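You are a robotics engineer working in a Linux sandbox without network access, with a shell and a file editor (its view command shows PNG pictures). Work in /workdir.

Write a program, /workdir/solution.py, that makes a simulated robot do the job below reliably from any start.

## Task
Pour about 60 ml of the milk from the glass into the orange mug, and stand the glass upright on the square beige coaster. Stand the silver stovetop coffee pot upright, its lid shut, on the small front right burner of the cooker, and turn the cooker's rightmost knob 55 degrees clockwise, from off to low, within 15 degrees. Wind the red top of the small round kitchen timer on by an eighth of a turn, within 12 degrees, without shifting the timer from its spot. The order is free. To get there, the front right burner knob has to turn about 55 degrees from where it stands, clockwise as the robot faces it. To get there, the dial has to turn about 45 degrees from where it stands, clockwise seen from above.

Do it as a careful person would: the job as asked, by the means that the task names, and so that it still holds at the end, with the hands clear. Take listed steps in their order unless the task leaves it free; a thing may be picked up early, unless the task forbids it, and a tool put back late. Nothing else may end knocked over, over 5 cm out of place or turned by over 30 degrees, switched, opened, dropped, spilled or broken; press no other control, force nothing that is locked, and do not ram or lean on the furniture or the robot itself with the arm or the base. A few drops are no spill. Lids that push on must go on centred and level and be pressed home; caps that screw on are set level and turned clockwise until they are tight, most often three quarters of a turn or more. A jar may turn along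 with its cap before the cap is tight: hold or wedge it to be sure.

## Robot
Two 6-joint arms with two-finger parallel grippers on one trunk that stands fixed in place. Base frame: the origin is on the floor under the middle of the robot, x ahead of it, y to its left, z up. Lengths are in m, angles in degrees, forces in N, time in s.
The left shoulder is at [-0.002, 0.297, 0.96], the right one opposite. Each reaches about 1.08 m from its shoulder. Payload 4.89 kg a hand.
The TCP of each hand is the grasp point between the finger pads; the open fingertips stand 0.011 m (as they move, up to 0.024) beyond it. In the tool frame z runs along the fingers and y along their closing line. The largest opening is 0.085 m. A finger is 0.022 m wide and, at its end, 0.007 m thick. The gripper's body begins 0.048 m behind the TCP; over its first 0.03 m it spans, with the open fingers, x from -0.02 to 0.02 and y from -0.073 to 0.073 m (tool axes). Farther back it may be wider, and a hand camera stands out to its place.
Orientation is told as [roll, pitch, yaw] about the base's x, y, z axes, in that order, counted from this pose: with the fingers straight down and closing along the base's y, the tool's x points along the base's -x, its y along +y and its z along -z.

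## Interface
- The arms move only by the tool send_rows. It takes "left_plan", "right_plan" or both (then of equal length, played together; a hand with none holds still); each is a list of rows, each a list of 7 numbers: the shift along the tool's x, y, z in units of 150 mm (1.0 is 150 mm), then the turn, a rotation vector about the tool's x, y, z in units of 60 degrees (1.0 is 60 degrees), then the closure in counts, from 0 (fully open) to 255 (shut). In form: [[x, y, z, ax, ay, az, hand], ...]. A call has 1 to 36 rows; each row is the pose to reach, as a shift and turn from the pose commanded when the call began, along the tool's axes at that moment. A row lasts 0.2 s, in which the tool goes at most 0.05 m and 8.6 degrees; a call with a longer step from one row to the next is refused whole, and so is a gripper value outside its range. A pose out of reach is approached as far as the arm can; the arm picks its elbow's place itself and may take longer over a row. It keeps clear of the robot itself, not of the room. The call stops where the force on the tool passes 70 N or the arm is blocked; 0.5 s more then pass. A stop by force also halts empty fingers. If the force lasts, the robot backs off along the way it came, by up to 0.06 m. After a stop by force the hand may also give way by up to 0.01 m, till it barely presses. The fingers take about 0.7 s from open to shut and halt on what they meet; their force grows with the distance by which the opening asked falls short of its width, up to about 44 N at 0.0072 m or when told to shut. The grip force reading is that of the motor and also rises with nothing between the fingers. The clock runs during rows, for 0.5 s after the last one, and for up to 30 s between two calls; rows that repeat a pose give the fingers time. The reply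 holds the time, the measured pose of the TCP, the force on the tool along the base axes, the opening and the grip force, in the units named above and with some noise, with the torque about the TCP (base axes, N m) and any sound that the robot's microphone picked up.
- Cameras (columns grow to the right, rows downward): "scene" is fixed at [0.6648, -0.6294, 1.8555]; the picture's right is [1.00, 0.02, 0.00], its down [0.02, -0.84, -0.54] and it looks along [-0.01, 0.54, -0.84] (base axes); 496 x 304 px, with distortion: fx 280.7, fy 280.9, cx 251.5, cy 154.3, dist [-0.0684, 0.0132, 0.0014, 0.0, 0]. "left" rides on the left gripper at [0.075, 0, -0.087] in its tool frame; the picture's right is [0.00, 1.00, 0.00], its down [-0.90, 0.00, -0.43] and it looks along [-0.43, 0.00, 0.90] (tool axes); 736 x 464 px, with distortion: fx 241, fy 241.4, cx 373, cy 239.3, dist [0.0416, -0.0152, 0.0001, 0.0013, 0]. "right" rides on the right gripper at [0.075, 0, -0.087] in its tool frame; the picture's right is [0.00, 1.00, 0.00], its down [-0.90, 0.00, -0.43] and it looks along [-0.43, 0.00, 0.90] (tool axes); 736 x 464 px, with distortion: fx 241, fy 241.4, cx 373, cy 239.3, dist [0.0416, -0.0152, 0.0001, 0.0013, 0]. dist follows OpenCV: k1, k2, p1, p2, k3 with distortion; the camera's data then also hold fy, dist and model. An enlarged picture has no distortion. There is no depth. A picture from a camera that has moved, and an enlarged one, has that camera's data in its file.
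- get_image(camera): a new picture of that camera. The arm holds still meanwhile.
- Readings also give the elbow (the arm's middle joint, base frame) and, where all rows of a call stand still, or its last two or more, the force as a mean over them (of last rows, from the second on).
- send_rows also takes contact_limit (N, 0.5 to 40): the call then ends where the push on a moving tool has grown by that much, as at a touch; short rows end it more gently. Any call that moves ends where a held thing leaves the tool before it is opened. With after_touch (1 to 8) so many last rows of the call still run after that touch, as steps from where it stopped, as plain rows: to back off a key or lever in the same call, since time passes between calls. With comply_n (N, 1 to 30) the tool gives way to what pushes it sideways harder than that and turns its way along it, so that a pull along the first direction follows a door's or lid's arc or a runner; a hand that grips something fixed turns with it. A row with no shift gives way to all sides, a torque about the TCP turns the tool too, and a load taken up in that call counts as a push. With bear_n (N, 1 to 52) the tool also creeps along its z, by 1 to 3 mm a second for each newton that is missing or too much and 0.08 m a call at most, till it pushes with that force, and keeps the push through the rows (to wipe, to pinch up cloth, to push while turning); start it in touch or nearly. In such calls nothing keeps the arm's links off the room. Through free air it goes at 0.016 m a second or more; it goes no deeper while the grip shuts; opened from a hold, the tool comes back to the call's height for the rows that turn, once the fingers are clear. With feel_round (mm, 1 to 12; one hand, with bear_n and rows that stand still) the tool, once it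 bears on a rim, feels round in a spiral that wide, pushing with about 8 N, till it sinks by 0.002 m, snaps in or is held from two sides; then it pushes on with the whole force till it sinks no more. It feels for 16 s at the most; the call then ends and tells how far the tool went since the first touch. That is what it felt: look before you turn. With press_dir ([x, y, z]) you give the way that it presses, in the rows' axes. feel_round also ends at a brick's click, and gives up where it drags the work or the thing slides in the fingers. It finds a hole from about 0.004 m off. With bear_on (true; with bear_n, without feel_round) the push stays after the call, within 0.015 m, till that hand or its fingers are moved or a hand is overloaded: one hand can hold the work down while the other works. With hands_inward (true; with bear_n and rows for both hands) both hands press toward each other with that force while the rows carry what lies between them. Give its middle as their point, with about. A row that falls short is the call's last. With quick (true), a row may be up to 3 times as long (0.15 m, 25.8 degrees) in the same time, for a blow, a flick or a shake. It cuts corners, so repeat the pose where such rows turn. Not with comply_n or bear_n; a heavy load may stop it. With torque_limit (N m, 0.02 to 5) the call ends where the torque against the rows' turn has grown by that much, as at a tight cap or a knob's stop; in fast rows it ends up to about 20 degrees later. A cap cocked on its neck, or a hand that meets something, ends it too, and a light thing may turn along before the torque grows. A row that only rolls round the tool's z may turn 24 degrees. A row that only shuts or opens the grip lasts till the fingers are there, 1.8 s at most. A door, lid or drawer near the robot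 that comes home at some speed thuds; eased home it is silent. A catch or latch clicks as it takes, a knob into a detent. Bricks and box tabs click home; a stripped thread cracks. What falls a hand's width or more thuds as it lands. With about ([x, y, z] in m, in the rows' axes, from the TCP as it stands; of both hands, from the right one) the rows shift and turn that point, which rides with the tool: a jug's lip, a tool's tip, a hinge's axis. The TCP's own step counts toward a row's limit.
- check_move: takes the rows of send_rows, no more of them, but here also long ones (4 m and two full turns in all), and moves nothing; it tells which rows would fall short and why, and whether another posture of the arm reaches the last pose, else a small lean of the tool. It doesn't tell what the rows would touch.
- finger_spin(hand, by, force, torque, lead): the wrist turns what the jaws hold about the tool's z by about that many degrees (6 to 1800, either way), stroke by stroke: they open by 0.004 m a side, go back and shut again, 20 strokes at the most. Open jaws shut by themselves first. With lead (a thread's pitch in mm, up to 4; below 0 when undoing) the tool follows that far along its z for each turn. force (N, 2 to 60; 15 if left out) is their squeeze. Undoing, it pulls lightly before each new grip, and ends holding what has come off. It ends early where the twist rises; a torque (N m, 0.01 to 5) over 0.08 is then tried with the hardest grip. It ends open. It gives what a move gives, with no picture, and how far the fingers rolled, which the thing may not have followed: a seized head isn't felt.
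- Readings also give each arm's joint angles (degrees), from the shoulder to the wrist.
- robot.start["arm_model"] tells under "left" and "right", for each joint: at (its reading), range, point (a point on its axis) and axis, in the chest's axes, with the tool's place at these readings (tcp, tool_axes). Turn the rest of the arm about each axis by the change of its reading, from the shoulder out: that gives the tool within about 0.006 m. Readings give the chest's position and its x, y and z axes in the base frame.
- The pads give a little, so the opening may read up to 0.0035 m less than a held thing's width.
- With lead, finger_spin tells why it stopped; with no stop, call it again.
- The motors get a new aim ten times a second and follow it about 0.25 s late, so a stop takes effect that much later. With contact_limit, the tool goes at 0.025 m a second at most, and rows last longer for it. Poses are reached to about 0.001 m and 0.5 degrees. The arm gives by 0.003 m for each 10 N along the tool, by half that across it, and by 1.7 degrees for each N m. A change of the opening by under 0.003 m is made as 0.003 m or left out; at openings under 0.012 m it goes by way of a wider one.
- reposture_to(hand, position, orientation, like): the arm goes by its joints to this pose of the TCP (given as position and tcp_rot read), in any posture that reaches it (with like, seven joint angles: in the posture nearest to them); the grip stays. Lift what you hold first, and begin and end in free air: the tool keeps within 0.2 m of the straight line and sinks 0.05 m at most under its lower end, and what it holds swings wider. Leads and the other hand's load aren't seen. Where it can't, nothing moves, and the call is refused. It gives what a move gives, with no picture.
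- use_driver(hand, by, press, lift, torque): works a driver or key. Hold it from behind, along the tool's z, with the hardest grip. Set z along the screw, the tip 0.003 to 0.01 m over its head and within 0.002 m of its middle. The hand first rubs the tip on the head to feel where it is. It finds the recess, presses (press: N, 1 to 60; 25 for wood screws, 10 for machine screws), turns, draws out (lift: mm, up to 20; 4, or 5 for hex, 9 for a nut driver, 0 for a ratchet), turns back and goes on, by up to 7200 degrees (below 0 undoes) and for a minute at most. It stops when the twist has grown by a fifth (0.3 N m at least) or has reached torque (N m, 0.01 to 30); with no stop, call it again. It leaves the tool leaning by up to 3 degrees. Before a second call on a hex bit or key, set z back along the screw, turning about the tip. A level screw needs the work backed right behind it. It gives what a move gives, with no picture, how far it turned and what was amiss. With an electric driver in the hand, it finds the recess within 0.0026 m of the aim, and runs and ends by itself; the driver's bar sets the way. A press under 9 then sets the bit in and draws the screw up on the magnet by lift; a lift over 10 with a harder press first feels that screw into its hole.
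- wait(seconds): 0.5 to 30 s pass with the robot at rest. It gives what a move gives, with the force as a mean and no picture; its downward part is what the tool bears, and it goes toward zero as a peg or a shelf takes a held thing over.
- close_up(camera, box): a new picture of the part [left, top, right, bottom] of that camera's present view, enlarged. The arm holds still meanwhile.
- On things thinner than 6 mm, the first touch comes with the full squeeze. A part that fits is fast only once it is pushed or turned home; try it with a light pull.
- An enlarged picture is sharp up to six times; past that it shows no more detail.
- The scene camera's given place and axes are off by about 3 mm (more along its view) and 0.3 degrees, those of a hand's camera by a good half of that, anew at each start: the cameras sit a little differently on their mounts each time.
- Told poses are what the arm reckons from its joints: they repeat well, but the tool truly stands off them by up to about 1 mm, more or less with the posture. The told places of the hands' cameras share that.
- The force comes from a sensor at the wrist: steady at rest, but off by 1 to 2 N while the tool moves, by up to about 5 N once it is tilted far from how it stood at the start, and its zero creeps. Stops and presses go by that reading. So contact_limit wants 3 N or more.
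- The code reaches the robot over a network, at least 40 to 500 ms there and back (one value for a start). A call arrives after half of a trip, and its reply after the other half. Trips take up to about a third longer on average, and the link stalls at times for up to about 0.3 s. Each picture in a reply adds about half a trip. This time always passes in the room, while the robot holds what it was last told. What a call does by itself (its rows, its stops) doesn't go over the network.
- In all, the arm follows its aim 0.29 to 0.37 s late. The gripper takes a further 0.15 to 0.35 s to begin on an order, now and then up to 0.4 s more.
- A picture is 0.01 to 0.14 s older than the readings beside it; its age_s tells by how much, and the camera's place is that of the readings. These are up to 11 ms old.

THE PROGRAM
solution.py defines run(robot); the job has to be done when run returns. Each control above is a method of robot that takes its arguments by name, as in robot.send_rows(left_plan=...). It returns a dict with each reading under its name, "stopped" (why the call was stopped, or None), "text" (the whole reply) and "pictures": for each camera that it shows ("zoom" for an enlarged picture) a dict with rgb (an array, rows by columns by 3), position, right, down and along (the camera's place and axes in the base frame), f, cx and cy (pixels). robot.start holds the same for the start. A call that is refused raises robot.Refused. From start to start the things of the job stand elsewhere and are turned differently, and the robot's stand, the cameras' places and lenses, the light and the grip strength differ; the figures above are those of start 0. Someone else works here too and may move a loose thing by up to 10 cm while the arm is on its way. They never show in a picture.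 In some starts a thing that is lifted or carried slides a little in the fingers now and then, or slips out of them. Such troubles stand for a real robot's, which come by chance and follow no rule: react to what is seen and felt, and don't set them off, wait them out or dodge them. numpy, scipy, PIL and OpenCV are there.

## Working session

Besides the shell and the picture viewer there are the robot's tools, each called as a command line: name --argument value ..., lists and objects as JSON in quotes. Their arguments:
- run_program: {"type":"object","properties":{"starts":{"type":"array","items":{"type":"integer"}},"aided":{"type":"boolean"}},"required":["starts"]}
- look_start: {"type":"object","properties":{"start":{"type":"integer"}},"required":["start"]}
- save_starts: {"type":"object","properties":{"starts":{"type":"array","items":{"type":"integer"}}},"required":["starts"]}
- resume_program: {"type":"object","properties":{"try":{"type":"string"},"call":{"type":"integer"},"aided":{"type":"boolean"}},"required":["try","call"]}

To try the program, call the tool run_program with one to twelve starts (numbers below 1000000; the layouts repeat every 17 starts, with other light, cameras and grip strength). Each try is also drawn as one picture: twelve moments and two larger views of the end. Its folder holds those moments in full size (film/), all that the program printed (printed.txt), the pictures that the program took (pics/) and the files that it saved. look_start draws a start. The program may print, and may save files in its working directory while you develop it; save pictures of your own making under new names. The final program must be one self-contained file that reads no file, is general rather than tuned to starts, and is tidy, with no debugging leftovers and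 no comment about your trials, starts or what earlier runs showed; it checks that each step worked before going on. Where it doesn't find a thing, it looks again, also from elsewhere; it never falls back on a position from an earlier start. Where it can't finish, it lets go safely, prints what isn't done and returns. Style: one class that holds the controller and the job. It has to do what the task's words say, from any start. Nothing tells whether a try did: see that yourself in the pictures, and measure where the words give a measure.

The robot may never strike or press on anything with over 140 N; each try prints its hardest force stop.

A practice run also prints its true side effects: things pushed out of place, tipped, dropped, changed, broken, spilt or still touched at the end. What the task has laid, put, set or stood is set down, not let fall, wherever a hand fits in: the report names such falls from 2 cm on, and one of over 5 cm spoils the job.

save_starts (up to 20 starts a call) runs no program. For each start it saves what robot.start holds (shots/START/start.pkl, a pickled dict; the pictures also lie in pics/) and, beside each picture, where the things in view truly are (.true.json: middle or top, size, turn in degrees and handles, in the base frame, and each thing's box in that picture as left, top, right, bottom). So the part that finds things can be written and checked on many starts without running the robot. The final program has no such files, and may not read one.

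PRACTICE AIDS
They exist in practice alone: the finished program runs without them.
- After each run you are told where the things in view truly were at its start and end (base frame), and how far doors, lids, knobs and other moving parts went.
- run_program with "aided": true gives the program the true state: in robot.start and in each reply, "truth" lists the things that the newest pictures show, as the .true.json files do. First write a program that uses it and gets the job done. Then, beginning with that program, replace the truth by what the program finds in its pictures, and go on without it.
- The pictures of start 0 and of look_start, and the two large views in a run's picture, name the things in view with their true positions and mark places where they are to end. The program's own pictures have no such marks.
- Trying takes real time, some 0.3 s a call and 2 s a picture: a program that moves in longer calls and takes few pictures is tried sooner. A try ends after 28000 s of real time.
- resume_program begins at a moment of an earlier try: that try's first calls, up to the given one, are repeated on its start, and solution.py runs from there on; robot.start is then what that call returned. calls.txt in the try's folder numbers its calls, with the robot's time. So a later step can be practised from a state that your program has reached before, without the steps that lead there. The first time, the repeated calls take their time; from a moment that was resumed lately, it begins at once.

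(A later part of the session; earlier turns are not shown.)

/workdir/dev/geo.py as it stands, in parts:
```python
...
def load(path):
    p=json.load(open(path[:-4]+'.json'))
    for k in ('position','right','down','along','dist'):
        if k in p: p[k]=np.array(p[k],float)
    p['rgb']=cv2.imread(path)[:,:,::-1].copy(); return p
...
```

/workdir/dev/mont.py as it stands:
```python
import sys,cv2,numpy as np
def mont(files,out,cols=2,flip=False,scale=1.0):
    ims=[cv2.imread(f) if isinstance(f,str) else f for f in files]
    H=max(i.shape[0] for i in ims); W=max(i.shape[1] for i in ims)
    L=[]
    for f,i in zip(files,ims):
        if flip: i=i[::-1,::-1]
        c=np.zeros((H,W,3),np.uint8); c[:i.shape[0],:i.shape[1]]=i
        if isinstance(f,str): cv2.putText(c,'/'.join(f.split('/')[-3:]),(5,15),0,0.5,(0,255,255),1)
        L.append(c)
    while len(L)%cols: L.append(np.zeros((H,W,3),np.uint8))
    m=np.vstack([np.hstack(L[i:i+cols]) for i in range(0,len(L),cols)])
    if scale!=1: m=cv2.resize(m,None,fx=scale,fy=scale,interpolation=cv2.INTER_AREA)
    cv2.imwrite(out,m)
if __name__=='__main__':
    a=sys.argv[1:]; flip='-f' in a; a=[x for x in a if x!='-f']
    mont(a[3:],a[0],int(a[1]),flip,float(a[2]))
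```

```bash
cd /workdir; cat dev/p_job.py; cat dev/x_log.py; cat dev/build.sh
```

```text
    # -------------------------------------------------------------- handling

    def need(self, *names):
        self.survey(*names)
        for name in names:
            if name not in self.things:
                raise RuntimeError(f"the {name} was not found")

    def expect(self, hand, name):
        """Measures a thing from close by; it has to be about where the plan had it."""
        planned = self.things[name]
        view = self.spot(hand, name)
        if view is None or apart(planned, self.things[name]) > 0.011:
            raise RuntimeError(f"the {name} is not where it was")
        return view

    def grip(self, hand, name, pose, width):
        """Creeps to the pose and shuts the fingers on a thing."""
        if self.feel(hand, pose):
            raise RuntimeError(f"the fingers met something on their way to the {name}")
        if name == "glass":
            self.expect(hand, name)
        self.width[hand] = width
        self.set_gap(hand, 0.0)
        if not self.grips(hand):
            raise RuntimeError(f"the fingers missed the {name}")

    def let_go(self, hand, back):
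        """Opens the fingers and draws them back."""
        self.set_gap(hand, min(self.state[hand + "_finger_gap"] + 0.024, OPEN))
        if hand in self.held:
            name, grip = self.held.pop(hand)
            pose = self.pose(hand) @ grip
            self.things[name] = self.upright(name, pose[:2, 3], azimuth_of(pose[:3, 0]))
        self.move(hand, backed(self.pose(hand), back), step=0.03, eased=True)

    def target(self, name):
        return self.burner if name == "pot" else self.things["coaster"][:3, 3] + COASTER_TOP * UP

    def delivered(self, name):
        known = name in self.standing() and (name == "pot" or "coaster" in self.things)
        return known and apart(self.things[name], frame(self.target(name))) < 0.014

    def plan_carry(self, name):
        """The hand, its posture, the grasp and its width with which a thing can be taken to where it belongs.

        A grasp that cannot pour will do only if there is no other, and to move the glass to the coaster for a new one.
        """
        pouring = name == "glass" and self.milk_owed()
        for must_pour in (True, False) if pouring and not self.delivered(name) else (pouring,):
            for height, out, pitch, width in GRASPS[name]:
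                for hand in HANDS[::1 if name == "pot" else -1]:
                    with suppress(RuntimeError):
                        grasp = self.plan_grasp(hand, name, height, out, pitch)
                        grip, start = np.linalg.inv(grasp), shifted(self.things[name] @ grasp, 0.02 * UP)
                        self.plan_set_down(hand, pitch < 90, (name, grip), self.target(name), start)
                        if must_pour:
                            self.plan_pour(hand, grip, 48, 74, start)
                        return hand, pitch < 90, grasp, width, must_pour
        raise RuntimeError(f"there is no room to handle the {name}")

    def take(self, name, hand, sideways, grasp, width):
        """Grips a thing and lifts it, looking again and again on the way."""
        self.rest(hand, sideways)
        self.travel(hand, backed(self.things[name] @ grasp, 0.12))
        if self.watch():
            raise RuntimeError("something has been moved")
        self.expect(hand, name)
        self.move(hand, *(backed(self.things[name] @ grasp, by) for by in (0.11, 0.07)), step=0.025)
        self.expect(hand, name)
        self.move(hand, backed(self.things[name] @ grasp, 0.06))
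        self.grip(hand, name, self.things[name] @ grasp, width)
        self.held[hand] = (name, np.linalg.inv(self.pose(hand)) @ self.things[name])
        self.move(hand, shifted(self.pose(hand), 0.02 * UP), step=0.02, eased=True)
        self.check_load(hand)

    def lower(self, hand, pose):
        """Lowers the load till its support bears it, and lets go."""
        weight = self.weigh(hand)
        for _ in range(3):
            self.feel(hand, shifted(pose, -0.012 * UP))
            if self.pose(hand)[2, 3] < pose[2, 3] + 0.004 or self.weigh(hand) < weight - 1.5:
                self.let_go(hand, 0.12)
                return
        raise RuntimeError("the load did not come to stand")

    def deliver(self, hand):
        """Stands the load where it belongs."""
        name = self.held[hand][0]
        for _ in range(4):
            pose = self.plan_set_down(hand, self.sideways(hand), self.held[hand], self.target(name), self.pose(hand))
            self.travel(hand, shifted(pose, 0.025 * UP))
            if not any([self.check_load(hand), self.watch()]):
                self.lower(hand, pose)
                self.expect(hand, name)
                return
        raise RuntimeError(f"the {name} could not be set down")

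    def put_aside(self, hand):
        """Stands the load on a free spot, as near as can be to where it was taken from."""
        name = self.held[hand][0]
        places = self.things[name][:2, 3] + np.mgrid[-0.2:0.21:0.04, -0.2:0.21:0.04].reshape(2, -1).T
        spots = self.upright(name, places, np.zeros(len(places)))
        level = (abs(places - self.burner[:2] - WORKTOP_MIDDLE + [0, 0.14]) < WORKTOP_REACH - [0.04, 0.2]).all(1)
        free = self.from_solids(spots[:, None, :3, 3], SOLIDS[name][0][2], self.solids(self.standing())) > 0.005
        spots = spots[free & (level | (apart(spots, self.things[name]) < 0.01))]
        for spot in spots[np.argsort(apart(spots, self.things[name]))][:20]:
            try:
                pose = self.plan_set_down(hand, self.sideways(hand), self.held[hand], spot[:3, 3], self.pose(hand))
            except RuntimeError:
                continue
            self.travel(hand, shifted(pose, 0.025 * UP))
            self.lower(hand, pose)
            return
        raise RuntimeError(f"there is no free spot for the {name}")

    def recover(self):
        """Frees the hands, takes them to their lookouts and looks at everything anew."""
        self.least_room = min(ROOM_BY_ROUND)
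        for hand in HANDS:
            if hand in self.held and self.grips(hand):
                self.put_aside(hand)
            elif hand in self.held or self.clearance(hand, self.pose(hand)[None], self.sideways(hand))[0] < 0.025:
                self.let_go(hand, 0.08)
            self.rest(hand)
        self.review()

    # ---------------------------------------------------------------- the job

    def place_pot(self):
        self.need("pot")
        hand, *grasp, _ = self.plan_carry("pot")
        self.take("pot", hand, *grasp)
        self.deliver(hand)

    def milk_owed(self):
        """The millilitres that are still to go into the mug; none once it is about enough."""
        if self.milk_at_first is None:
            return POUR_ML
        owed = POUR_ML - (self.milk_at_first - np.median(self.milk)) if self.milk else 0
        return owed if owed > 9 else 0

    def pour(self, hand):
        """Tips the glass over the mug just so far and so long that what is owed runs out, unless something has moved."""
        if not self.milk:
            raise RuntimeError("the milk's level was not seen")
        milk, grip = np.median(self.milk), self.held[hand][1]
        onset, end = tilt_that_keeps(milk), tilt_that_keeps(milk - self.milk_owed() - 2.1 * np.sqrt(self.milk_owed()))
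        option = self.plan_pour(hand, grip, onset, end, self.pose(hand))

        def poses(*tilts):
            return self.pour_poses(grip, *option, np.hstack(tilts), onset)[0]

        self.travel(hand, poses(0)[0])
        if any([self.check_load(hand), self.watch()]):
            return
        self.spot(hand, "mug")
        ready = onset - 10
        tipping = ready * (1 - np.cos(np.linspace(0, np.pi, 16))) / 2
        self.move(hand, poses(0)[0], eased=True)
        self.follow(hand, poses(tipping))
        if self.watch():
            return
        if self.milk_at_first is None:
            self.milk_at_first = milk
        self.milk = []
        self.follow(hand, poses(np.linspace(ready, end, 13), [end] * 8, np.linspace(end, ready, 7)[1:], [ready] * 3))
        self.follow(hand, poses(tipping[::-1], [0] * 6))
        self.check_load(hand)

    def serve_milk(self):
        self.need("glass", "mug", "coaster")
        hand, *grasp, can_pour = self.plan_carry("glass")
        self.take("glass", hand, *grasp)
        for _ in range(5):
            if can_pour and self.milk_owed():
                self.pour(hand)
        self.deliver(hand)

    def turn_knob(self):
        hand, knob = "left", self.burner + KNOB_FROM_BURNER
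        pitch = self.plan_knob(hand, knob)
        self.rest(hand, True)
        self.gap[hand] = KNOB_GAP
        self.travel(hand, backed(self.knob_pose(knob, pitch, self.knob_at), 0.06))
        knob = self.read_knob(hand, knob)
        for _ in range(3):
            if abs(self.knob_at - KNOB_TURN) > 7:
                grasp = self.knob_pose(knob, pitch, self.knob_at)
                self.move(hand, backed(grasp, 0.035))
                self.grip(hand, "knob", grasp, KNOB_WIDTH)
                self.follow(hand, self.knob_pose(knob, pitch, np.r_[np.linspace(self.knob_at, KNOB_TURN + 1, 14)]))
                self.let_go(hand, 0.06)
                self.read_knob(hand, knob)

    def sight_timer(self, hand, yaw):
        """Looks at the timer's side from above and a little aside."""
        pose = backed(self.dial_pose(yaw), 0.08)
        self.travel(hand, shifted(pose, 0.05 * pose[:3, 0]))
        return timer_side(self.expect(hand, "timer"), self.things["timer"])

    def twist_dial(self, hand, yaw, turn):
        """Turns the timer's top clockwise, pressing down so that its base stays put."""
        yaw = self.plan_dial(hand, yaw, turn)
        self.travel(hand, backed(self.dial_pose(yaw), 0.08))
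        self.expect(hand, "timer")
        self.move(hand, backed(self.dial_pose(yaw), 0.04))
        self.grip(hand, "timer", self.dial_pose(yaw), DIAL_WIDTH)
        self.follow(hand, np.array([self.pose(hand)] * 5), bear_n=15)
        turns = np.r_[0, np.linspace(0, -turn, 12), -turn]
        self.follow(hand, turned(self.pose(hand), self.pose(hand)[:3, 3], UP, turns), bear_n=15)
        self.wound += turn
        self.let_go(hand, 0.08)

    def wind_timer(self):
        self.need("timer")
        hand = "left" if self.things["timer"][1, 3] > -0.05 else "right"
        for by in (-115, 0, 115):
            yaw = self.plan_dial(hand, self.bearing(hand, self.things["timer"][:3, 3]) + by, 0)
            before, wound = self.sight_timer(hand, yaw), self.wound
            if before[1] is not None:
                break
        for _ in range(3):
            if abs(self.wound - TIMER_TURN) > 6:
                self.twist_dial(hand, yaw, TIMER_TURN + 2 - self.wound)
                seen = timer_wound(before, self.sight_timer(hand, yaw))
                self.wound = self.wound if seen is None else wound + seen

    def left_to_do(self):
        """What is not done yet, each with the step that does it."""
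        checks = [("the coffee pot is not on its burner", self.place_pot, self.delivered("pot")),
                  ("the milk is not poured", self.serve_milk, not self.milk_owed()),
                  ("the glass is not on the coaster", self.serve_milk, self.delivered("glass")),
                  ("the knob is not at low", self.turn_knob, abs(self.knob_at - KNOB_TURN) < 10),
                  ("the timer is not wound", self.wind_timer, abs(self.wound - TIMER_TURN) < 8)]
        return {what: step for what, step, done in checks if not done}

    def attempt(self, step):
        """Does a step, takes the hands away and looks at the result; after a trouble, gets ready for another go."""
        try:
            step()
            for hand in HANDS:
                self.gap[hand] = OPEN
                self.rest(hand)
            self.watch()
        except (RuntimeError, self.robot.Refused) as trouble:
            print(f"Trouble: {trouble}.")
            self.recover()

    def work(self):
        """Goes through the steps in rounds, asking for less room in each. Knob and timer wait for the others."""
        self.calibrate()
        self.survey(*SOLIDS)
        for number, room in enumerate(ROOM_BY_ROUND):
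            for step in (self.place_pot, self.serve_milk, self.turn_knob, self.wind_timer):
                steps = list(self.left_to_do().values())
                patient = step in (self.turn_knob, self.wind_timer) and number < len(ROOM_BY_ROUND) - 2
                if step in (steps[:1] if patient else steps):
                    self.least_room = room
                    self.attempt(step)


def run(robot):
    job = KitchenJob(robot)
    try:
        job.work()
    except (RuntimeError, robot.Refused) as trouble:
        print(f"Giving up: {trouble}.")
    undone = job.left_to_do()
    print(f"Not done: {'; '.join(undone)}." if undone else "The job is done.")


# DEV logging wrapper
import time as _time
_KEYS = (('glass', 'milk glass', 0), ('mug', 'mug', 0.0195), ('pot', 'stovetop coffee pot', 0.019), ('timer', 'kitchen timer', 0), ('coaster', 'coaster', 0), ('shaker', 'salt shaker', 0))
_log = open('log.txt', 'w')
def L(*a): print(*a, file=_log, flush=True)
class _Robot:
    def __init__(s, r):
        s.r, s.start, s.Refused, s.T, s.n, s.t = r, r.start, r.Refused, {}, 0, 0; s.note(r.start)
    def note(s, d):
        for t in d.get('truth', []): s.T[t['name']] = t
        s.t = d.get('t', s.t)
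    def __getattr__(s, k):
        def call(**a):
            d = getattr(s.r, k)(**a); s.n += 1; s.note(d)
            extra = [l for l in d['text'].split('\n') if l.startswith(('heard', 'stopped'))]
            if extra: L(f'   #{s.n} t{s.t}', k, [e[:110] for e in extra])
            return d
        return call
_Base = KitchenJob
class KitchenJob(_Base):
    def __init__(s, robot): super().__init__(_Robot(robot)); s.last = 0
    def tag(s): return f'#{s.robot.n} t{s.robot.t:.0f}'
    def err(s, name, pose=None):
        pose = s.things.get(name) if pose is None else pose
        if pose is None: return 'none'
        out = f'{np.round(pose[:3, 3], 3)} yaw {azimuth_of(pose[:3, 0]):.0f}'
        for n, k, off in _KEYS:
            if n == name and k in s.robot.T:
                t = s.robot.T[k]; p = np.array(t['centre']) - off * heading(t['yaw']); p[2] = t['foot_top_z'][0]
                out += f' err {np.round((pose[:3, 3] - p) * 1000, 1)}' + (f" dyaw {(azimuth_of(pose[:3, 0]) - t['yaw'] + 180) % 360 - 180:.0f}" if off else '') + (f" TILT {t['tilt']}" if t['tilt'] else '')
        return out
    def fit(s, *a):
        r = super().fit(*a); s.last = r[1]; return r
    def find_cooker(s):
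        super().find_cooker(); t = s.robot.T.get('front right burner')
        L(s.tag(), 'cooker', s.burner, t and np.round((s.burner - t['top']) * 1000, 1))
    def confirm(s, name, pose, views):
        r = super().confirm(name, pose, views); L(s.tag(), 'confirm', name, r, round(s.last, 2), s.err(name, None if r else pose)); return r
    def spot(s, hand, name):
        r = super().spot(hand, name); L(s.tag(), 'spot', name, r is not None, round(s.last, 2), s.err(name), np.round(s.milk[-1:], 1) if name == 'glass' else ''); return r
    def watch(s):
        t = _time.process_time(); r = super().watch(); L(s.tag(), 'watch', r, f'{_time.process_time() - t:.1f}s'); return r
    def check_load(s, hand):
        r = super().check_load(hand); n, g = s.held[hand]
        L(s.tag(), 'load', n, 'slid' if r else '', s.state[hand + '_finger_gap'], s.err(n, s.pose(hand) @ g), np.round(s.milk, 1) if n == 'glass' else ''); return r
    def take(s, name, hand, sideways, grasp, width):
        L(s.tag(), 'take', name, hand, sideways, width); super().take(name, hand, sideways, grasp, width)
    def plan_pour(s, hand, grip, onset, end, start):
        o = super().plan_pour(hand, grip, onset, end, start)
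        s.pour_note = f'az {o[0]:.0f} gamma {o[1] - o[0]:.0f} lift {s.pour_poses(grip, *o, np.zeros(1), onset)[1] * 1000:.0f} onset {onset:.1f} end {end:.1f}'
        L(s.tag(), 'plan pour', s.pour_note); return o
    def pour(s, hand):
        before = np.median(s.milk); super().pour(hand); print('pour', s.pour_note, f'milk {before:.1f} ->', np.round(s.milk, 1))
    def read_knob(s, hand, knob):
        r = super().read_knob(hand, knob); t = s.robot.T.get('front right burner knob')
        L(s.tag(), 'knob', s.knob_at, t and (t['now'], np.round((r - t['centre'] + [0.013, 0, 0]) * 1000, 1))); return r
    def sight_timer(s, hand, yaw):
        r = super().sight_timer(hand, yaw); L(s.tag(), 'timer yaw', yaw, 'mark', r[1], s.robot.T.get('dial', {}).get('now')); return r
    def attempt(s, step):
        L(s.tag(), '==', step.__name__); super().attempt(step)
    def recover(s):
        L(s.tag(), 'RECOVER'); super().recover()
    def work(s):
        try: super().work()
        finally: print(f'poured {(s.milk_at_first or 0) - np.median(s.milk or [0]):.1f} of {s.milk_at_first or 0:.0f} knob {s.knob_at:.0f} wound {s.wound:.0f} t {s.robot.t:.0f}')
#!/bin/sh
cd /workdir; cat dev/p_head.py dev/p_prof.py dev/p_eye.py dev/p_ctl.py dev/p_see.py dev/p_job.py "$@" > solution.py
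```

View /workdir/runs/008_start26/film.png

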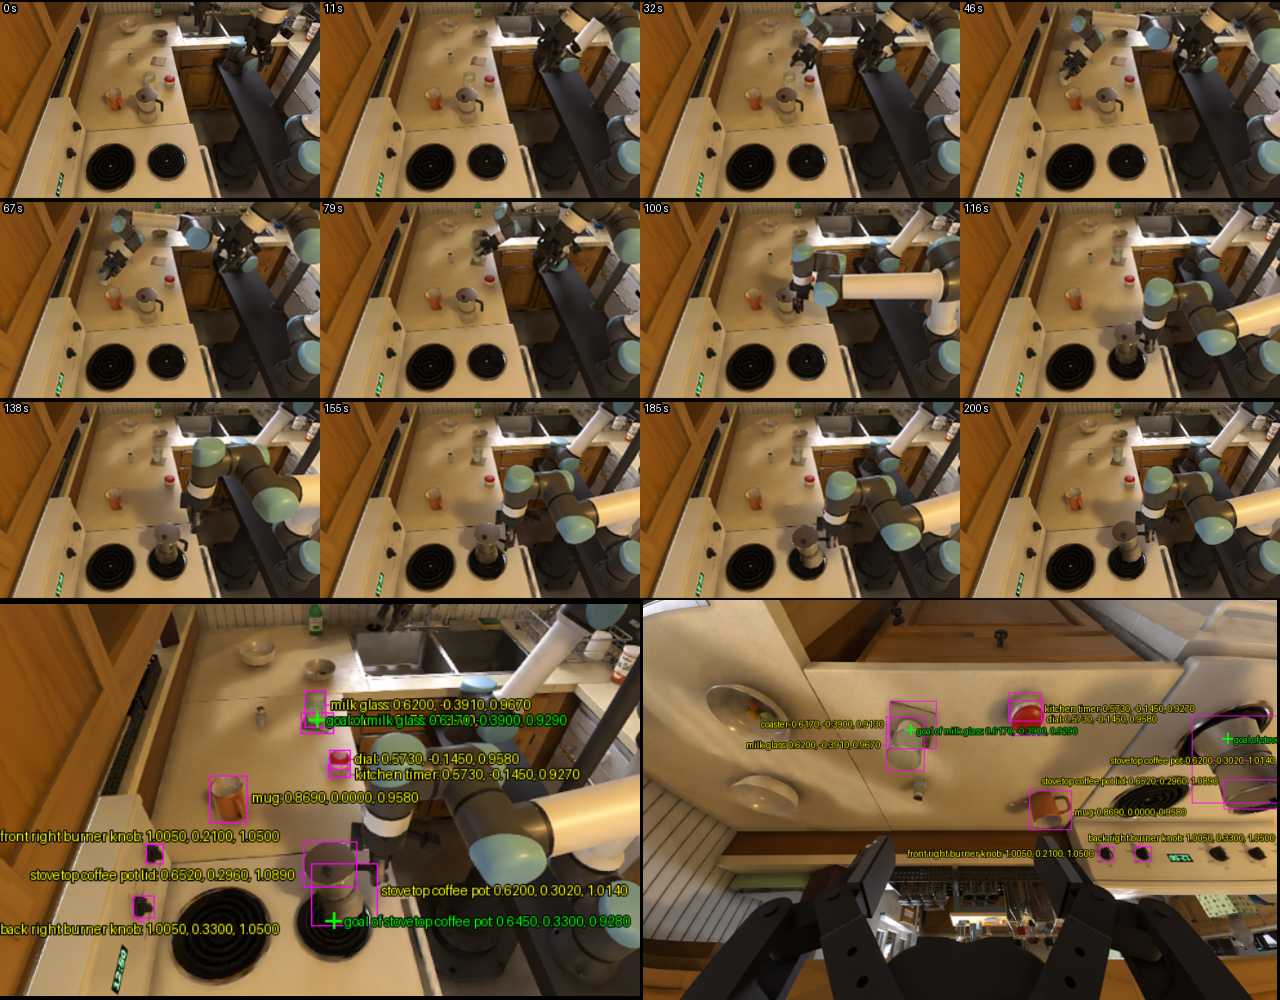

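```bash
cd /workdir; ls runs/008_start26 runs/008_start26/film; ls runs/008_start26/pics | head -100 | tr '\n' ' '; cat runs/008_start26/log.txt | cut -c1-170; cat dev/fake.py
```

```text
runs/008_start26:
calls.txt
film
film.png
log.txt
pics
printed.txt
solution.py

runs/008_start26/film:
00_0s.png
01_11s.png
02_32s.png
03_46s.png
04_67s.png
05_79s.png
06_100s.png
07_116s.png
08_138s.png
09_155s.png
10_185s.png
11_200s.png
000_left.json 000_left.png 000_right.json 000_right.png 000_scene.json 000_scene.png 003_left.json 003_left.png 004_right.json 004_right.png 005_zoom.json 005_zoom.png 006_zoom.json 006_zoom.png 007_zoom.json 007_zoom.png 009_zoom.json 009_zoom.png 010_zoom.json 010_zoom.png 011_zoom.json 011_zoom.png 012_zoom.json 012_zoom.png 013_zoom.json 013_zoom.png 014_zoom.json 014_zoom.png 017_zoom.json 017_zoom.png 018_zoom.json 018_zoom.png 019_zoom.json 019_zoom.png 020_zoom.json 020_zoom.png 021_zoom.json 021_zoom.png 022_zoom.json 022_zoom.png 025_zoom.json 025_zoom.png 026_zoom.json 026_zoom.png 027_zoom.json 027_zoom.png 028_zoom.json 028_zoom.png 029_zoom.json 029_zoom.png 030_zoom.json 030_zoom.png 031_zoom.json 031_zoom.png 032_zoom.json 032_zoom.png 033_zoom.json 033_zoom.png 034_zoom.json 034_zoom.png 035_zoom.json 035_zoom.png 036_zoom.json 036_zoom.png 037_zoom.json 037_zoom.png 041_zoom.json 041_zoom.png 042_zoom.json 042_zoom.png 043_zoom.json 043_zoom.png 044_zoom.json 044_zoom.png 047_zoom.json 047_zoom.png 051_zoom.json 051_zoom.png 054_zoom.json 054_zoom.png 057_zoom.json 057_zoom.png 058_zoom.json 058_zoom.png 059_zoom.json 059_zoom.png 060_zoom.json 060_zoom.png 061_zoom.json 061_zoom.png 065_zoom.json 065_zoom.png 066_zoom.json 066_zoom.png 067_zoom.json 067_zoom.png 072_zoom.json 072_zoom.png 075_zoom.json 075_zoom.png #4 t3 cooker [0.6429952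 0.3261248 0.928    ] [-2.  -3.9  0. ]
#8 t3 confirm timer True 0.74 [ 0.574 -0.145  0.91 ] yaw 0 err [ 1.3 -0.4  0. ]
#9 t3 confirm mug True 0.67 [ 0.882 -0.018  0.91 ] yaw 127 err [ 2.  -1.2  0. ] dyaw 4
#10 t3 confirm pot True 0.56 [0.712 0.073 0.91 ] yaw 150 err [0.9 0.  0. ] dyaw 1
#11 t3 confirm glass True 0.62 [ 0.69  -0.135  0.91 ] yaw 0 err [ 1.  -0.1  0. ]
#12 t3 confirm coaster True 0.8 [ 0.619 -0.392  0.91 ] yaw -16 err [ 2.1 -2.2  0. ]
#13 t3 confirm shaker True 0.48 [ 0.801 -0.401  0.91 ] yaw 0
#13 t3 == place_pot
#13 t3 take pot left False 0.016
#20 t13 confirm glass True 0.34 [ 0.585 -0.096  0.91 ] yaw 0 err [-104.2   38.7    0. ]
#20 t13 watch True 0.7s
#20 t13 RECOVER
#25 t17 confirm glass True 0.61 [ 0.69  -0.135  0.91 ] yaw 0 err [ 1.5 -0.2  0. ]
#25 t17 watch True 0.6s
#29 t17 confirm timer True 0.73 [ 0.574 -0.145  0.91 ] yaw 0 err [ 1.3 -0.4  0. ]
#30 t17 confirm mug True 0.66 [ 0.88  -0.017  0.91 ] yaw 125 err [-0.  -0.9  0. ] dyaw 2
#31 t17 confirm pot True 0.58 [0.712 0.073 0.91 ] yaw 150 err [ 1.2 -0.3  0. ] dyaw 1
#32 t17 confirm glass True 0.61 [ 0.69  -0.135  0.91 ] yaw 0 err [ 1.5 -0.2  0. ]
#33 t17 confirm coaster True 0.79 [ 0.619 -0.393  0.91 ] yaw -16 err [ 2.4 -2.7  0. ]
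#34 t17 confirm shaker True 0.48 [ 0.802 -0.401  0.91 ] yaw 0
#34 t17 == serve_milk
#34 t17 plan pour az 26 gamma 90 lift 32 onset 48.0 end 74.0
#34 t17 take glass right True 0.0655
#39 t29 watch False 0.5s
#40 t29 spot glass True 0.53 [ 0.688 -0.137  0.912] yaw 0 err [-1.2 -2.   1.8] [148.1]
#42 t32 spot glass True 0.56 [ 0.688 -0.136  0.912] yaw 0 err [-0.7 -1.2  1.7] [146.4]
#45 t37 spot glass True 0.49 [ 0.69  -0.137  0.91 ] yaw 0 err [ 1.  -2.  -0.4] [142.2]
#48 t41 load glass  0.0649 [ 0.69  -0.137  0.929] yaw -0 err [ 0.3 -1.9 -0.2] [148.1 146.4 142.2 141.4]
#48 t41 plan pour az 26 gamma 90 lift 31 onset 48.1 end 65.7
#50 t46 load glass  0.0649 [ 0.936 -0.156  0.952] yaw -12 err [-0.3 -1.5  0.5] [148.1 146.4 142.2 141.4 133.9]
#53 t46 watch False 0.5s
#54 t46 spot mug True 0.5 [ 0.879 -0.015  0.908] yaw 125 err [-0.3  1.  -2.2] dyaw 2 
#59 t53 watch False 0.5s
#62 t67 load glass  0.0649 [ 0.936 -0.154  0.953] yaw -13 err [-0.9 -2.  -0.1] [64.7]
#64 t73 load glass  0.0649 [ 0.619 -0.392  0.942] yaw -35 err [-0.7 -0.4 -0.4] [64.7 66.2]
#67 t73 watch False 0.5s
   #69 t78.6 send_rows ['stopped in row 9 (right hand): the force on the tool changed by as much as was asked; the commanded pose now l']
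#72 t82 spot glass True 0.54 [ 0.619 -0.393  0.917] yaw -35 err [-0.7 -1.7  0.2] [81.6]
#77 t88 watch False 0.5s
#77 t88 == place_pot
#77 t88 take pot left False 0.016
#81 t92 watch False 0.5s
#82 t92 spot pot True 0.51 [0.708 0.074 0.914] yaw 149 err [-3.1  1.2  4.2] dyaw 0 
#84 t95 spot pot True 0.52 [0.71  0.074 0.912] yaw 150 err [-1.4  0.7  2.2] dyaw 1 
#88 t104 load pot  0.0141 [0.71  0.074 0.932] yaw 150 err [ 4.4 -1.8 21.5] dyaw -0 TILT 9 
#89 t109 load pot  0.0141 [0.643 0.328 0.959] yaw 170 err [16.3 24.4 34.8] dyaw 20 TILT 14 
#92 t109 watch False 0.5s
   #94 t114.1 send_rows ['stopped in row 9 (left hand): the force on the tool changed by as much as was asked; the commanded pose now li']
#97 t118 spot pot False 0.18 [0.643 0.325 0.928] yaw 170 err [ 0.7 24.3  0. ] dyaw 19 
#97 t118 RECOVER
#102 t120 confirm pot True 0.68 [0.644 0.297 0.928] yaw 167 err [ 1.5 -4.1  0. ] dyaw 16
#102 t120 watch True 0.6s
#106 t120 confirm timer True 0.76 [ 0.574 -0.145  0.91 ] yaw 0 err [ 1.3 -0.4  0. ]
#107 t120 confirm mug True 0.66 [ 0.883 -0.018  0.908] yaw 123 err [ 3.3 -1.3 -2.2] dyaw 0
#108 t120 confirm pot True 0.67 [0.643 0.301 0.928] yaw 170 err [-0.  -0.1  0. ] dyaw 19
#109 t120 confirm glass True 0.51 [ 0.621 -0.392  0.917] yaw -35 err [ 1.3 -0.5  0.2]
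#110 t120 confirm coaster True 0.52 [ 0.62 -0.39  0.91] yaw -16 err [ 2.8 -0.2  0. ]
#111 t120 confirm shaker True 0.46 [ 0.802 -0.401  0.91 ] yaw 0 err [ 1.6 -1.2  0. ]
#111 t120 == place_pot
#111 t120 take pot left False 0.016
#115 t127 watch False 0.5s
#116 t127 spot pot True 0.49 [0.64  0.301 0.931] yaw 170 err [-2.3  0.7  3.1] dyaw 19 
#118 t130 spot pot True 0.39 [0.634 0.306 0.937] yaw 170 err [-8.6  5.   8.6] dyaw 19 
   #120 t134.1 send_rows ['stopped in row 11 (left hand): the force on the tool changed by as much as was asked; the commanded pose now l']
#120 t134 RECOVER
#127 t140 confirm pot True 0.67 [0.643 0.3   0.928] yaw 170 err [-0.1 -0.5  0. ] dyaw 19
#127 t140 watch True 0.6s
#131 t140 confirm timer True 0.75 [ 0.574 -0.145  0.91 ] yaw 0 err [ 1.2 -0.4  0. ]
#132 t140 confirm mug True 0.66 [ 0.883 -0.018  0.908] yaw 123 err [ 3.  -1.3 -2.2] dyaw 0
#133 t140 confirm pot True 0.67 [0.643 0.3   0.928] yaw 170 err [ 0.2 -0.5  0. ] dyaw 19
#134 t140 confirm glass True 0.52 [ 0.621 -0.392  0.917] yaw -35 err [ 1.3 -0.9  0.2]
#135 t140 confirm coaster True 0.52 [ 0.62 -0.39  0.91] yaw -17 err [ 3.1 -0.2  0. ]
#136 t140 confirm shaker True 0.47 [ 0.802 -0.401  0.91 ] yaw 0 err [ 1.6 -0.8  0. ]
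#136 t140 == place_pot
#136 t140 take pot left False 0.016
#140 t146 watch False 0.5s
#141 t146 spot pot True 0.59 [0.642 0.301 0.931] yaw 170 err [-0.9  0.3  2.6] dyaw 19 
#143 t149 spot pot True 0.53 [0.641 0.301 0.931] yaw 170 err [-1.2  0.3  2.6] dyaw 19 
   #145 t153.4 send_rows ['stopped in row 11 (left hand): the force on the tool changed by as much as was asked; the commanded pose now l']
#145 t153 RECOVER
#151 t159 watch False 0.5s
#155 t159 confirm timer True 0.74 [ 0.574 -0.145  0.91 ] yaw 0 err [ 0.8 -0.4  0. ]
#156 t159 confirm mug True 0.67 [ 0.883 -0.018  0.908] yaw 123 err [ 3.8 -1.8 -2.2] dyaw 0
#157 t159 confirm pot True 0.7 [0.64  0.299 0.931] yaw 171 err [-2.3 -1.7  2.6] dyaw 20
#158 t159 confirm glass True 0.51 [ 0.621 -0.392  0.917] yaw -35 err [ 1.3 -1.2  0.2]
#159 t159 confirm coaster True 0.51 [ 0.62  -0.391  0.91 ] yaw -16 err [ 3.1 -1.2  0. ]
#160 t159 confirm shaker True 0.48 [ 0.802 -0.402  0.91 ] yaw 0 err [ 2.3 -2.   0. ]
#160 t159 == place_pot
#160 t159 take pot left False 0.016
#164 t165 watch False 0.5s
#165 t165 spot pot True 0.61 [0.642 0.301 0.931] yaw 171 err [-0.6 -0.1  2.6] dyaw 20 
#167 t168 spot pot True 0.49 [0.642 0.301 0.93 ] yaw 171 err [-0.6  0.3  1.8] dyaw 20 
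#171 t177 load pot  0.0141 [0.642 0.3   0.95 ] yaw 171 err [ 3.2  3.6 21.5] dyaw 4 TILT 9 
#172 t178 load pot  0.0141 [0.643 0.327 0.954] yaw 170 err [ 5.8  3.6 25.6] dyaw 3 TILT 11 
#175 t178 watch False 0.4s
   #177 t182.3 send_rows ['stopped in row 3 (left hand): the force on the tool changed by as much as was asked; the commanded pose now li']
   #179 t184.9 send_rows ['stopped in row 2 (left hand): the force on the tool changed by as much as was asked; the commanded pose now li']
   #181 t187.6 send_rows ['stopped in row 2 (left hand): the force on the tool changed by as much as was asked; the commanded pose now li']
#182 t189 RECOVER
   #185 t193.1 send_rows ['stopped in row 2 (left hand): the force on the tool changed by as much as was asked; the commanded pose now li']
   #187 t195.8 send_rows ['stopped in row 3 (left hand): the force on the tool changed by as much as was asked; the commanded pose now li']
   #189 t198.5 send_rows ['stopped in row 3 (left hand): the force on the tool changed by as much as was asked; the commanded pose now li']
"""Kinematic stand-in for the robot: exercises planning and job logic, vision stubbed by the saved truth."""
import pickle, json, time, sys, types, io, contextlib
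exec(open('/workdir/solution.py').read().split('\n# DEV')[0])
np.set_printoptions(precision=3,suppress=True,linewidth=200)
def truth_things(T):
    out={}
    for n,k,off in (('glass','milk glass',0),('mug','mug',0.0195),('pot','stovetop coffee pot',0.019),('timer','kitchen timer',0),('coaster','coaster',0),('shaker','salt shaker',0)):
        if k in T:
            p=np.array(T[k]['centre'])-off*heading(T[k]['yaw']); p[2]=T[k]['foot_top_z'][0]
            out[n]=frame(p,spin(UP,T[k]['yaw']))
    return out
def layout(s):
    d=pickle.load(open(f'/workdir/shots/{s}/start.pkl','rb')); T={}
    for c in ['scene','left','right']:
        for t in json.load(open(f'/workdir/shots/{s}/pics/000_{c}.true.json'))['things']: T.setdefault(t['name'],t)
    th=truth_things(T)
    try: th.setdefault('shaker',frame([*json.load(open('/workdir/dev/shakers.json'))[str(s)],COUNTER]))
    except Exception: pass
    return d,th,np.array(T['front right burner']['top'])
class Fake:
    class Refused(Exception): pass
    def __init__(s,start):
        s.start=start; s.st={k:v for k,v in start.items() if k!='pictures'}; s.st['stopped']=None; s.t=0; s.log=[]
    def put(s,h,P,side):
        s.st[h+'_position']=P[:3,3].copy(); s.st[h+'_tcp_rot']=Rotation.from_matrix(P[:3,:3]@FINGERS_DOWN).as_euler('xyz',degrees=True)
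        s.st[h+'_joint angles']=[0,0,0,0,0,-90 if side else 90,0]
    def send_rows(s,left_plan=None,right_plan=None,contact_limit=None,bear_n=None):
        h='left' if left_plan else 'right'; R=np.array(left_plan or right_plan); j=s.job
        assert len(R)<=36
        P=j.pose(h)@frame(R[:,:3]*0.15,Rotation.from_rotvec(np.radians(R[:,3:6]*60)).as_matrix())
        Q=np.r_[j.pose(h)[None],P]; D=np.linalg.inv(Q[:-1])@Q[1:]
        if np.linalg.norm(D[:,:3,3],axis=1).max()>0.05 or np.degrees(Rotation.from_matrix(D[:,:3,:3]).magnitude()).max()>8.6: raise ValueError('long row')
        slack=j.arm(h,P,j.sideways(h))[1].min()
        if slack<-1: s.log.append(f'slack {slack:.0f}')
        s.t+=0.2*len(R)+0.7; s.put(h,P[-1],j.sideways(h)); gap=OPEN*(1-R[-1,6]/255)
        for n,p in [*j.real.items(),('knob',frame(j.burner+KNOB_FROM_BURNER))] if j.burner is not None else []:
            if R[-1,6]>250: gap=j.width[h]
        if h in j.held: j.real[j.held[h][0]]=P[-1]@j.held[h][1]
        s.st[h+'_finger_gap']=gap; s.st=dict(s.st); return s.st
    def wait(s,seconds): s.t+=seconds; s.st['left_mean force']=s.st['right_mean force']=[0,0,0]; return s.st
    def reposture_to(s,hand,position,orientation,like):
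        s.t+=4; s.put(hand,frame(position,Rotation.from_euler('xyz',orientation,degrees=True).as_matrix()@FINGERS_DOWN),like[5]<0); return s.st
class Stub(KitchenJob):
    def calibrate(s): pass
    def find_cooker(s): s.burner=s.B
    def overview(s): return {}
    def find(s,name,*a):
        if name in s.real: s.things[name]=s.upright(name,s.real[name][:2,3],azimuth_of(s.real[name][:3,0]))
    def confirm(s,name,*a): return True
    def spot(s,hand,name):
        if name=='glass': s.milk.append(130 if s.milk_at_first is None else 70)
        return 1
    def check_load(s,hand):
        if s.held[hand][0]=='glass': s.spot(hand,'glass')
        return False
    def read_knob(s,hand,knob): s.knob_at=55 if hasattr(s,'kk') else 0; s.kk=1; return knob
    def choose(s,hand,sw,entries,rooms,costs,what,*a,**k):
        i=super().choose(hand,sw,entries,rooms,costs,what,*a,**k); s.notes[what]=f'{hand[0]}{rooms[i]*1000:.0f}'; return i
    def plan_pour(s,hand,grip,onset,end,start=None):
        o=super().plan_pour(hand,grip,onset,end,start); s.notes['gamma']=f'{o[1]-o[0]:.0f} lift {s.pour_poses(grip,*o,np.array([0.]),onset)[1]*1000:.0f}'; return o
    def travel(s,hand,goal):
        r=s.route(hand,s.pose(hand),goal,s.sideways(hand))[0]; s.notes['way']=min(s.notes.get('way',99),round(r*1000)); super().travel(hand,goal)
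    def take(s,name,hand,sw,grasp,width): s.notes[name]=s.notes.get(name,'')+f'{hand[0]}{width*1000:.1f}/'; super().take(name,hand,sw,grasp,width)
import warnings; warnings.simplefilter('ignore')
timer_side=lambda *a:(0,1); timer_wound=lambda *a:None
def go(s,change=None):
    d,th,B=layout(s); r=Fake(d); j=Stub(r); r.job=j; j.state=r.st; j.real=th; j.B=B; j.notes={}
    if change: change(j)
    t=time.time(); out=io.StringIO()
    with contextlib.redirect_stdout(out):
        try: j.work()
        except RuntimeError as e: print('GIVE UP',e)
    return j,out.getvalue().split('\n')[:-1],r,time.time()-t
if __name__=='__main__':
    for s in map(int,sys.argv[1:] or range(17)):
        j,out,r,t=go(s); print(s,list(j.left_to_do()),f'sim {r.t:.0f} cpu {t:.0f}',' '.join(f"{k.replace('the ','').replace(' ','_')}:{v}" for k,v in j.notes.items()),r.log,[o[9:] for o in out],flush=True)
```

```bash
cd /workdir; ls runs/008_start26/pics | tr '\n' ' ' | sed 's/_zoom.json//g; s/_zoom.png//g' | cut -c380-1200; echo; ls runs/005_start0/pics/*.png | tr '\n' ' '; echo; sed -n 76,100p runs/008_start26/calls.txt | cut -c1-150
```

```text
2 043 043 044 044 047 047 051 051 054 054 057 057 058 058 059 059 060 060 061 061 065 065 066 066 067 067 072 072 075 075 076 076 077 077 078 078 084 084 088 088 089 089 090 090 093 093 094 094 095 095 096 096 098 098 106 106 107 107 108 108 114 114 116 116 117 117 118 118 119 119 120 120 122 122 123 123 124 124 125 125 126 126 127 127 128 128 129 129 131 131 132 132 133 133 134 134 137 137 144 144 145 145 146 146 147 147 148 148 149 149 150 150 151 151 152 152 153 153 154 154 155 155 156 156 159 159 160 160 161 161 162 162 164 164 171 171 172 172 173 173 174 174 175 175 176 176 177 177 178 178 179 179 180 180 181 181 182 182 185 185 186 186 187 187 188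 188 190 190 197 197 198 198 199 199 

runs/005_start0/pics/000_left.png runs/005_start0/pics/000_right.png runs/005_start0/pics/000_scene.png runs/005_start0/pics/003_left.png runs/005_start0/pics/004_right.png runs/005_start0/pics/008_left.png runs/005_start0/pics/009_right.png runs/005_start0/pics/012_left.png runs/005_start0/pics/014_left.png runs/005_start0/pics/017_left.png runs/005_start0/pics/020_left.png runs/005_start0/pics/024_left.png runs/005_start0/pics/027_right.png runs/005_start0/pics/028_zoom.png runs/005_start0/pics/032_left.png runs/005_start0/pics/038_left.png runs/005_start0/pics/041_left.png runs/005_start0/pics/042_zoom.png runs/005_start0/pics/044_left.png runs/005_start0/pics/053_left.png runs/005_start0/pics/054_zoom.png runs/005_start0/pics/060_right.png runs/005_start0/pics/061_zoom.png runs/005_start0/pics/063_right.png runs/005_start0/pics/068_right.png runs/005_start0/pics/072_right.png runs/005_start0/pics/076_right.png runs/005_start0/pics/077_zoom.png runs/005_start0/pics/080_right.png runs/005_start0/pics/081_left.png runs/005_start0/pics/082_zoom.png runs/005_start0/pics/091_right.png runs/005_start0/pics/092_zoom.png runs/005_start0/pics/096_right.png runs/005_start0/pics/097_left.png runs/005_start0/pics/098_zoom.png runs/005_start0/pics/106_right.png runs/005_start0/pics/107_zoom.png runs/005_start0/pics/111_right.png runs/005_start0/pics/112_left.png runs/005_start0/pics/113_zoom.png runs/005_start0/pics/121_right.png runs/005_start0/pics/122_zoom.png runs/005_start0/pics/125_right.png runs/005_start0/pics/130_right.png runs/005_start0/pics/131_zoom.png runs/005_start0/pics/136_right.png runs/005_start0/pics/138_zoom.png runs/005_start0/pics/146_right.png runs/005_start0/pics/147_zoom.png 
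76 88.7 s close_up
77 89.0 s close_up
78 91.8 s send_rows
79 92.0 s close_up
80 92.3 s close_up
81 92.6 s close_up
82 93.3 s close_up
83 94.8 s send_rows
84 95.0 s close_up
85 96.2 s send_rows
86 100.2 s send_rows
87 103.0 s send_rows
88 104.3 s send_rows
89 109.0 s send_rows
90 109.2 s close_up
91 109.4 s close_up
92 109.7 s close_up
93 111.7 s wait
94 114.1 s send_rows
95 115.7 s send_rows
96 118.1 s send_rows
97 118.3 s close_up
98 120.5 s send_rows
99 120.7 s close_up
100 120.9 s close_up
```

```bash
cd /workdir; P=runs/008_start26/pics; python3 dev/mont.py /tmp/m.png 4 0.55 $P/084_zoom.png $P/088_zoom.png $P/089_zoom.png $P/090_zoom.png $P/093_zoom.png $P/098_zoom.png $P/106_zoom.png $P/116_zoom.png runs/005_start0/pics/012_left.png runs/005_start0/pics/014_left.png runs/005_start0/pics/017_left.png runs/005_start0/pics/028_zoom.png; python3 -c "
from PIL import Image; print(Image.open('/tmp/m.png').size)"
```

```text
(1619, 766)
```

View /tmp/m.png

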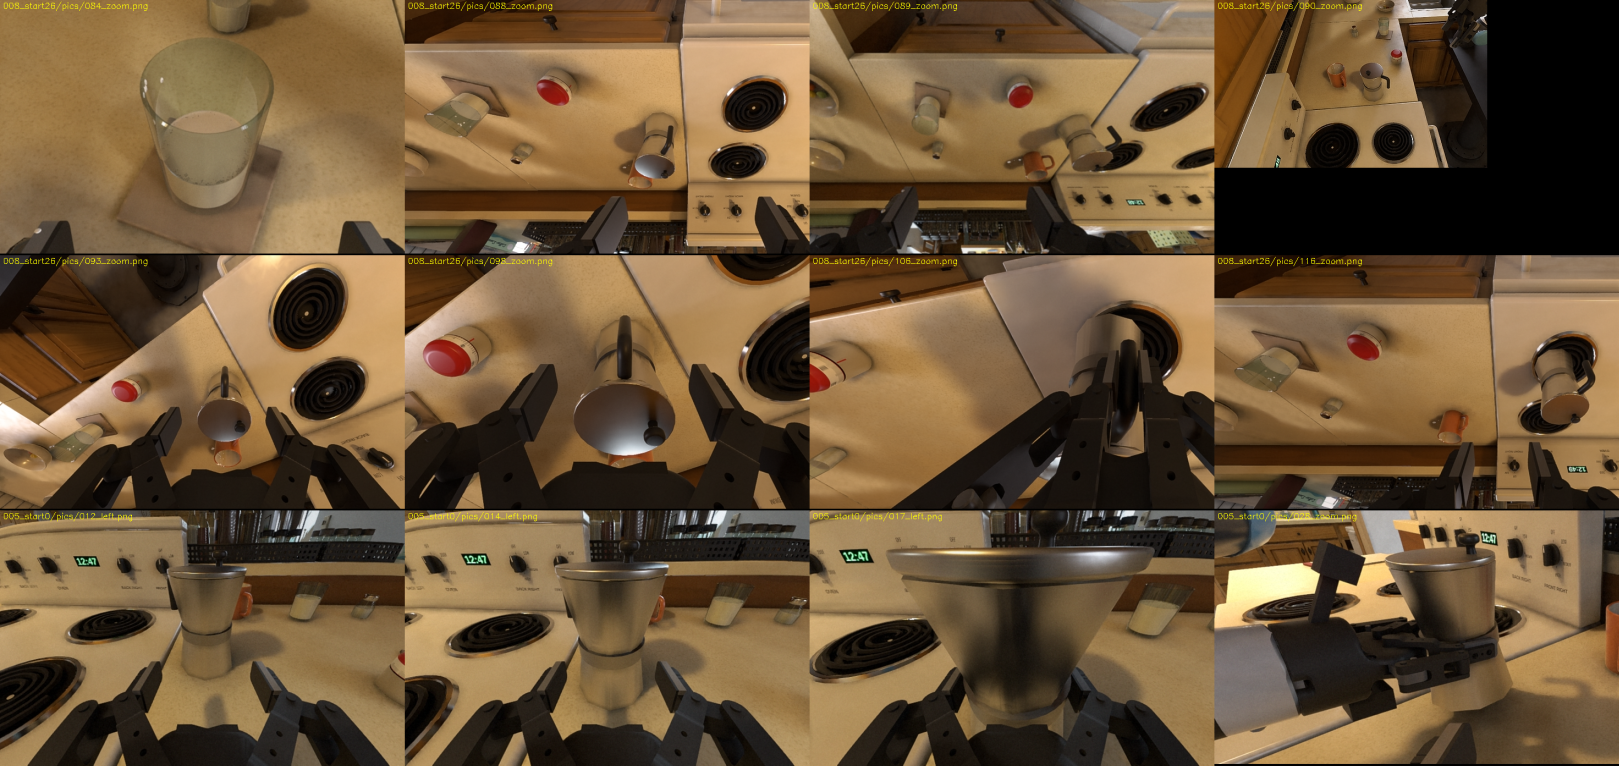

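```bash
cd /workdir; grep -n "force\|weigh" dev/x_pour.py | head; for s in 2 3 4 8; do cut -c1-200 runs/007_start$s/printed.txt | head -14; echo; done; python3 - <<'E'
import pickle
d=pickle.load(open('/workdir/shots/0/start.pkl','rb'))
print(d['arm_model']['left']['range'])
E
```

```text
81:    j.follow(h, j.pour_poses(grip, *o, np.linspace(pre-8, 0, 8), onset)[0][1:]); j.weigh(h); j.weigh(h)
2 {'grip': 0.04, 'pitch': 14, 'gamma': 40, 'short': 0.005, 'extra': 0, 'pre': 10, 'rate': 35, 'hold': 8, 'back': 40}
before [ 2.8 -2.   0. ] 0.52 [1.310146e+02 5.920000e-02 7.600000e-03]
in hand [ 1.5 -2.6  0. ] 0.43 [1.271806e+02 5.780000e-02 8.000000e-04]
pour [-12. -52.] lip over rim [0.032 0.017] onset 53.1 end 65.8
Traceback (most recent call last):
  File "solution.py", line 687, in run
    print(j.follow(h, j.pour_poses(grip, *o, tilts, onset)[0], **({'quick': True} if max(P['rate'], P['back']) > 42 else {})))
          ~~~~~~~~^^^^^^^^^^^^^^^^^^^^^^^^^^^^^^^^^^^^^^^^^^^^^^^^^^^^^^^^^^^^^^^^^^^^^^^^^^^^^^^^^^^^^^^^^^^^^^^^^^^^^^^^^^^
  File "solution.py", line 335, in follow
    self.state = self.robot.send_rows(**{hand + "_plan": self.rows(hand, part)}, **options)

3 {'grip': 0.04, 'pitch': 14, 'gamma': 60, 'short': 0.005, 'extra': 0, 'pre': 10, 'rate': 35, 'hold': 8, 'back': 40}
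before [ 4.5 -1.7  0. ] 0.53 [1.45974e+02 6.46000e-02 6.60000e-03]
in hand [ 2.2 -0.5  0. ] 0.45 [1.487741e+02 6.560000e-02 7.800000e-03]
pour [ 20. -40.] lip over rim [0.048 0.019] onset 49.0 end 62.7
None
in hand after [2.6 0.8 0. ] 0.41 [1.056187e+02 4.980000e-02 5.200000e-03]
after [ 5.1 -2.1  0. ] 0.47 [1.848657e+02 7.820000e-02 7.200000e-03]
left the glass -38.9

4 {'grip': 0.04, 'pitch': 14, 'gamma': 40, 'short': 0.005, 'extra': 0, 'pre': 10, 'rate': 10, 'hold': 8, 'back': 40}
before [ 2.5 -2.8  0. ] 0.43 [1.201083e+02 5.520000e-02 7.400000e-03]
in hand [ 1.7 -0.9  0. ] 0.31 [1.222777e+02 5.600000e-02 4.000000e-03]
pour [  1. -39.] lip over rim [0.029 0.016] onset 55.7 end 68.1
None
in hand after [ 0.7 -1.4  0. ] 0.31 [9.97921e+01 4.76000e-02 2.40000e-03]
after [ 1.5 -4.8  0. ] 0.52 [7.23331e+01 3.70000e-02 6.80000e-03]
left the glass 47.8

8 {'grip': 0.04, 'pitch': 14, 'gamma': 90, 'short': 0.005, 'extra': 12, 'pre': 10, 'rate': 35, 'hold': 1, 'back': 40}
before [1.7 2.6 0. ] 0.55 [1.239087e+02 5.660000e-02 7.400000e-03]
in hand [0.2 1.4 0. ] 0.42 [1.277272e+02 5.800000e-02 9.400000e-03]
pour [ 24. 114.] lip over rim [0.061 0.01 ] onset 54.9 end 79.3
None
in hand after [0.4 1.6 0. ] 0.36 [5.37599e+01 2.96000e-02 7.60000e-03]
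after [1.5 1.9 0. ] 0.57 [5.07937e+01 2.84000e-02 7.40000e-03]
left the glass 73.1

[[-170.0, 170.0], [-95.0, 112.0], [0.0, 0.0], [2.0, 164.0], [-66.0, 273.0], [-170.0, 170.0], [-175.0, 175.0]]
```

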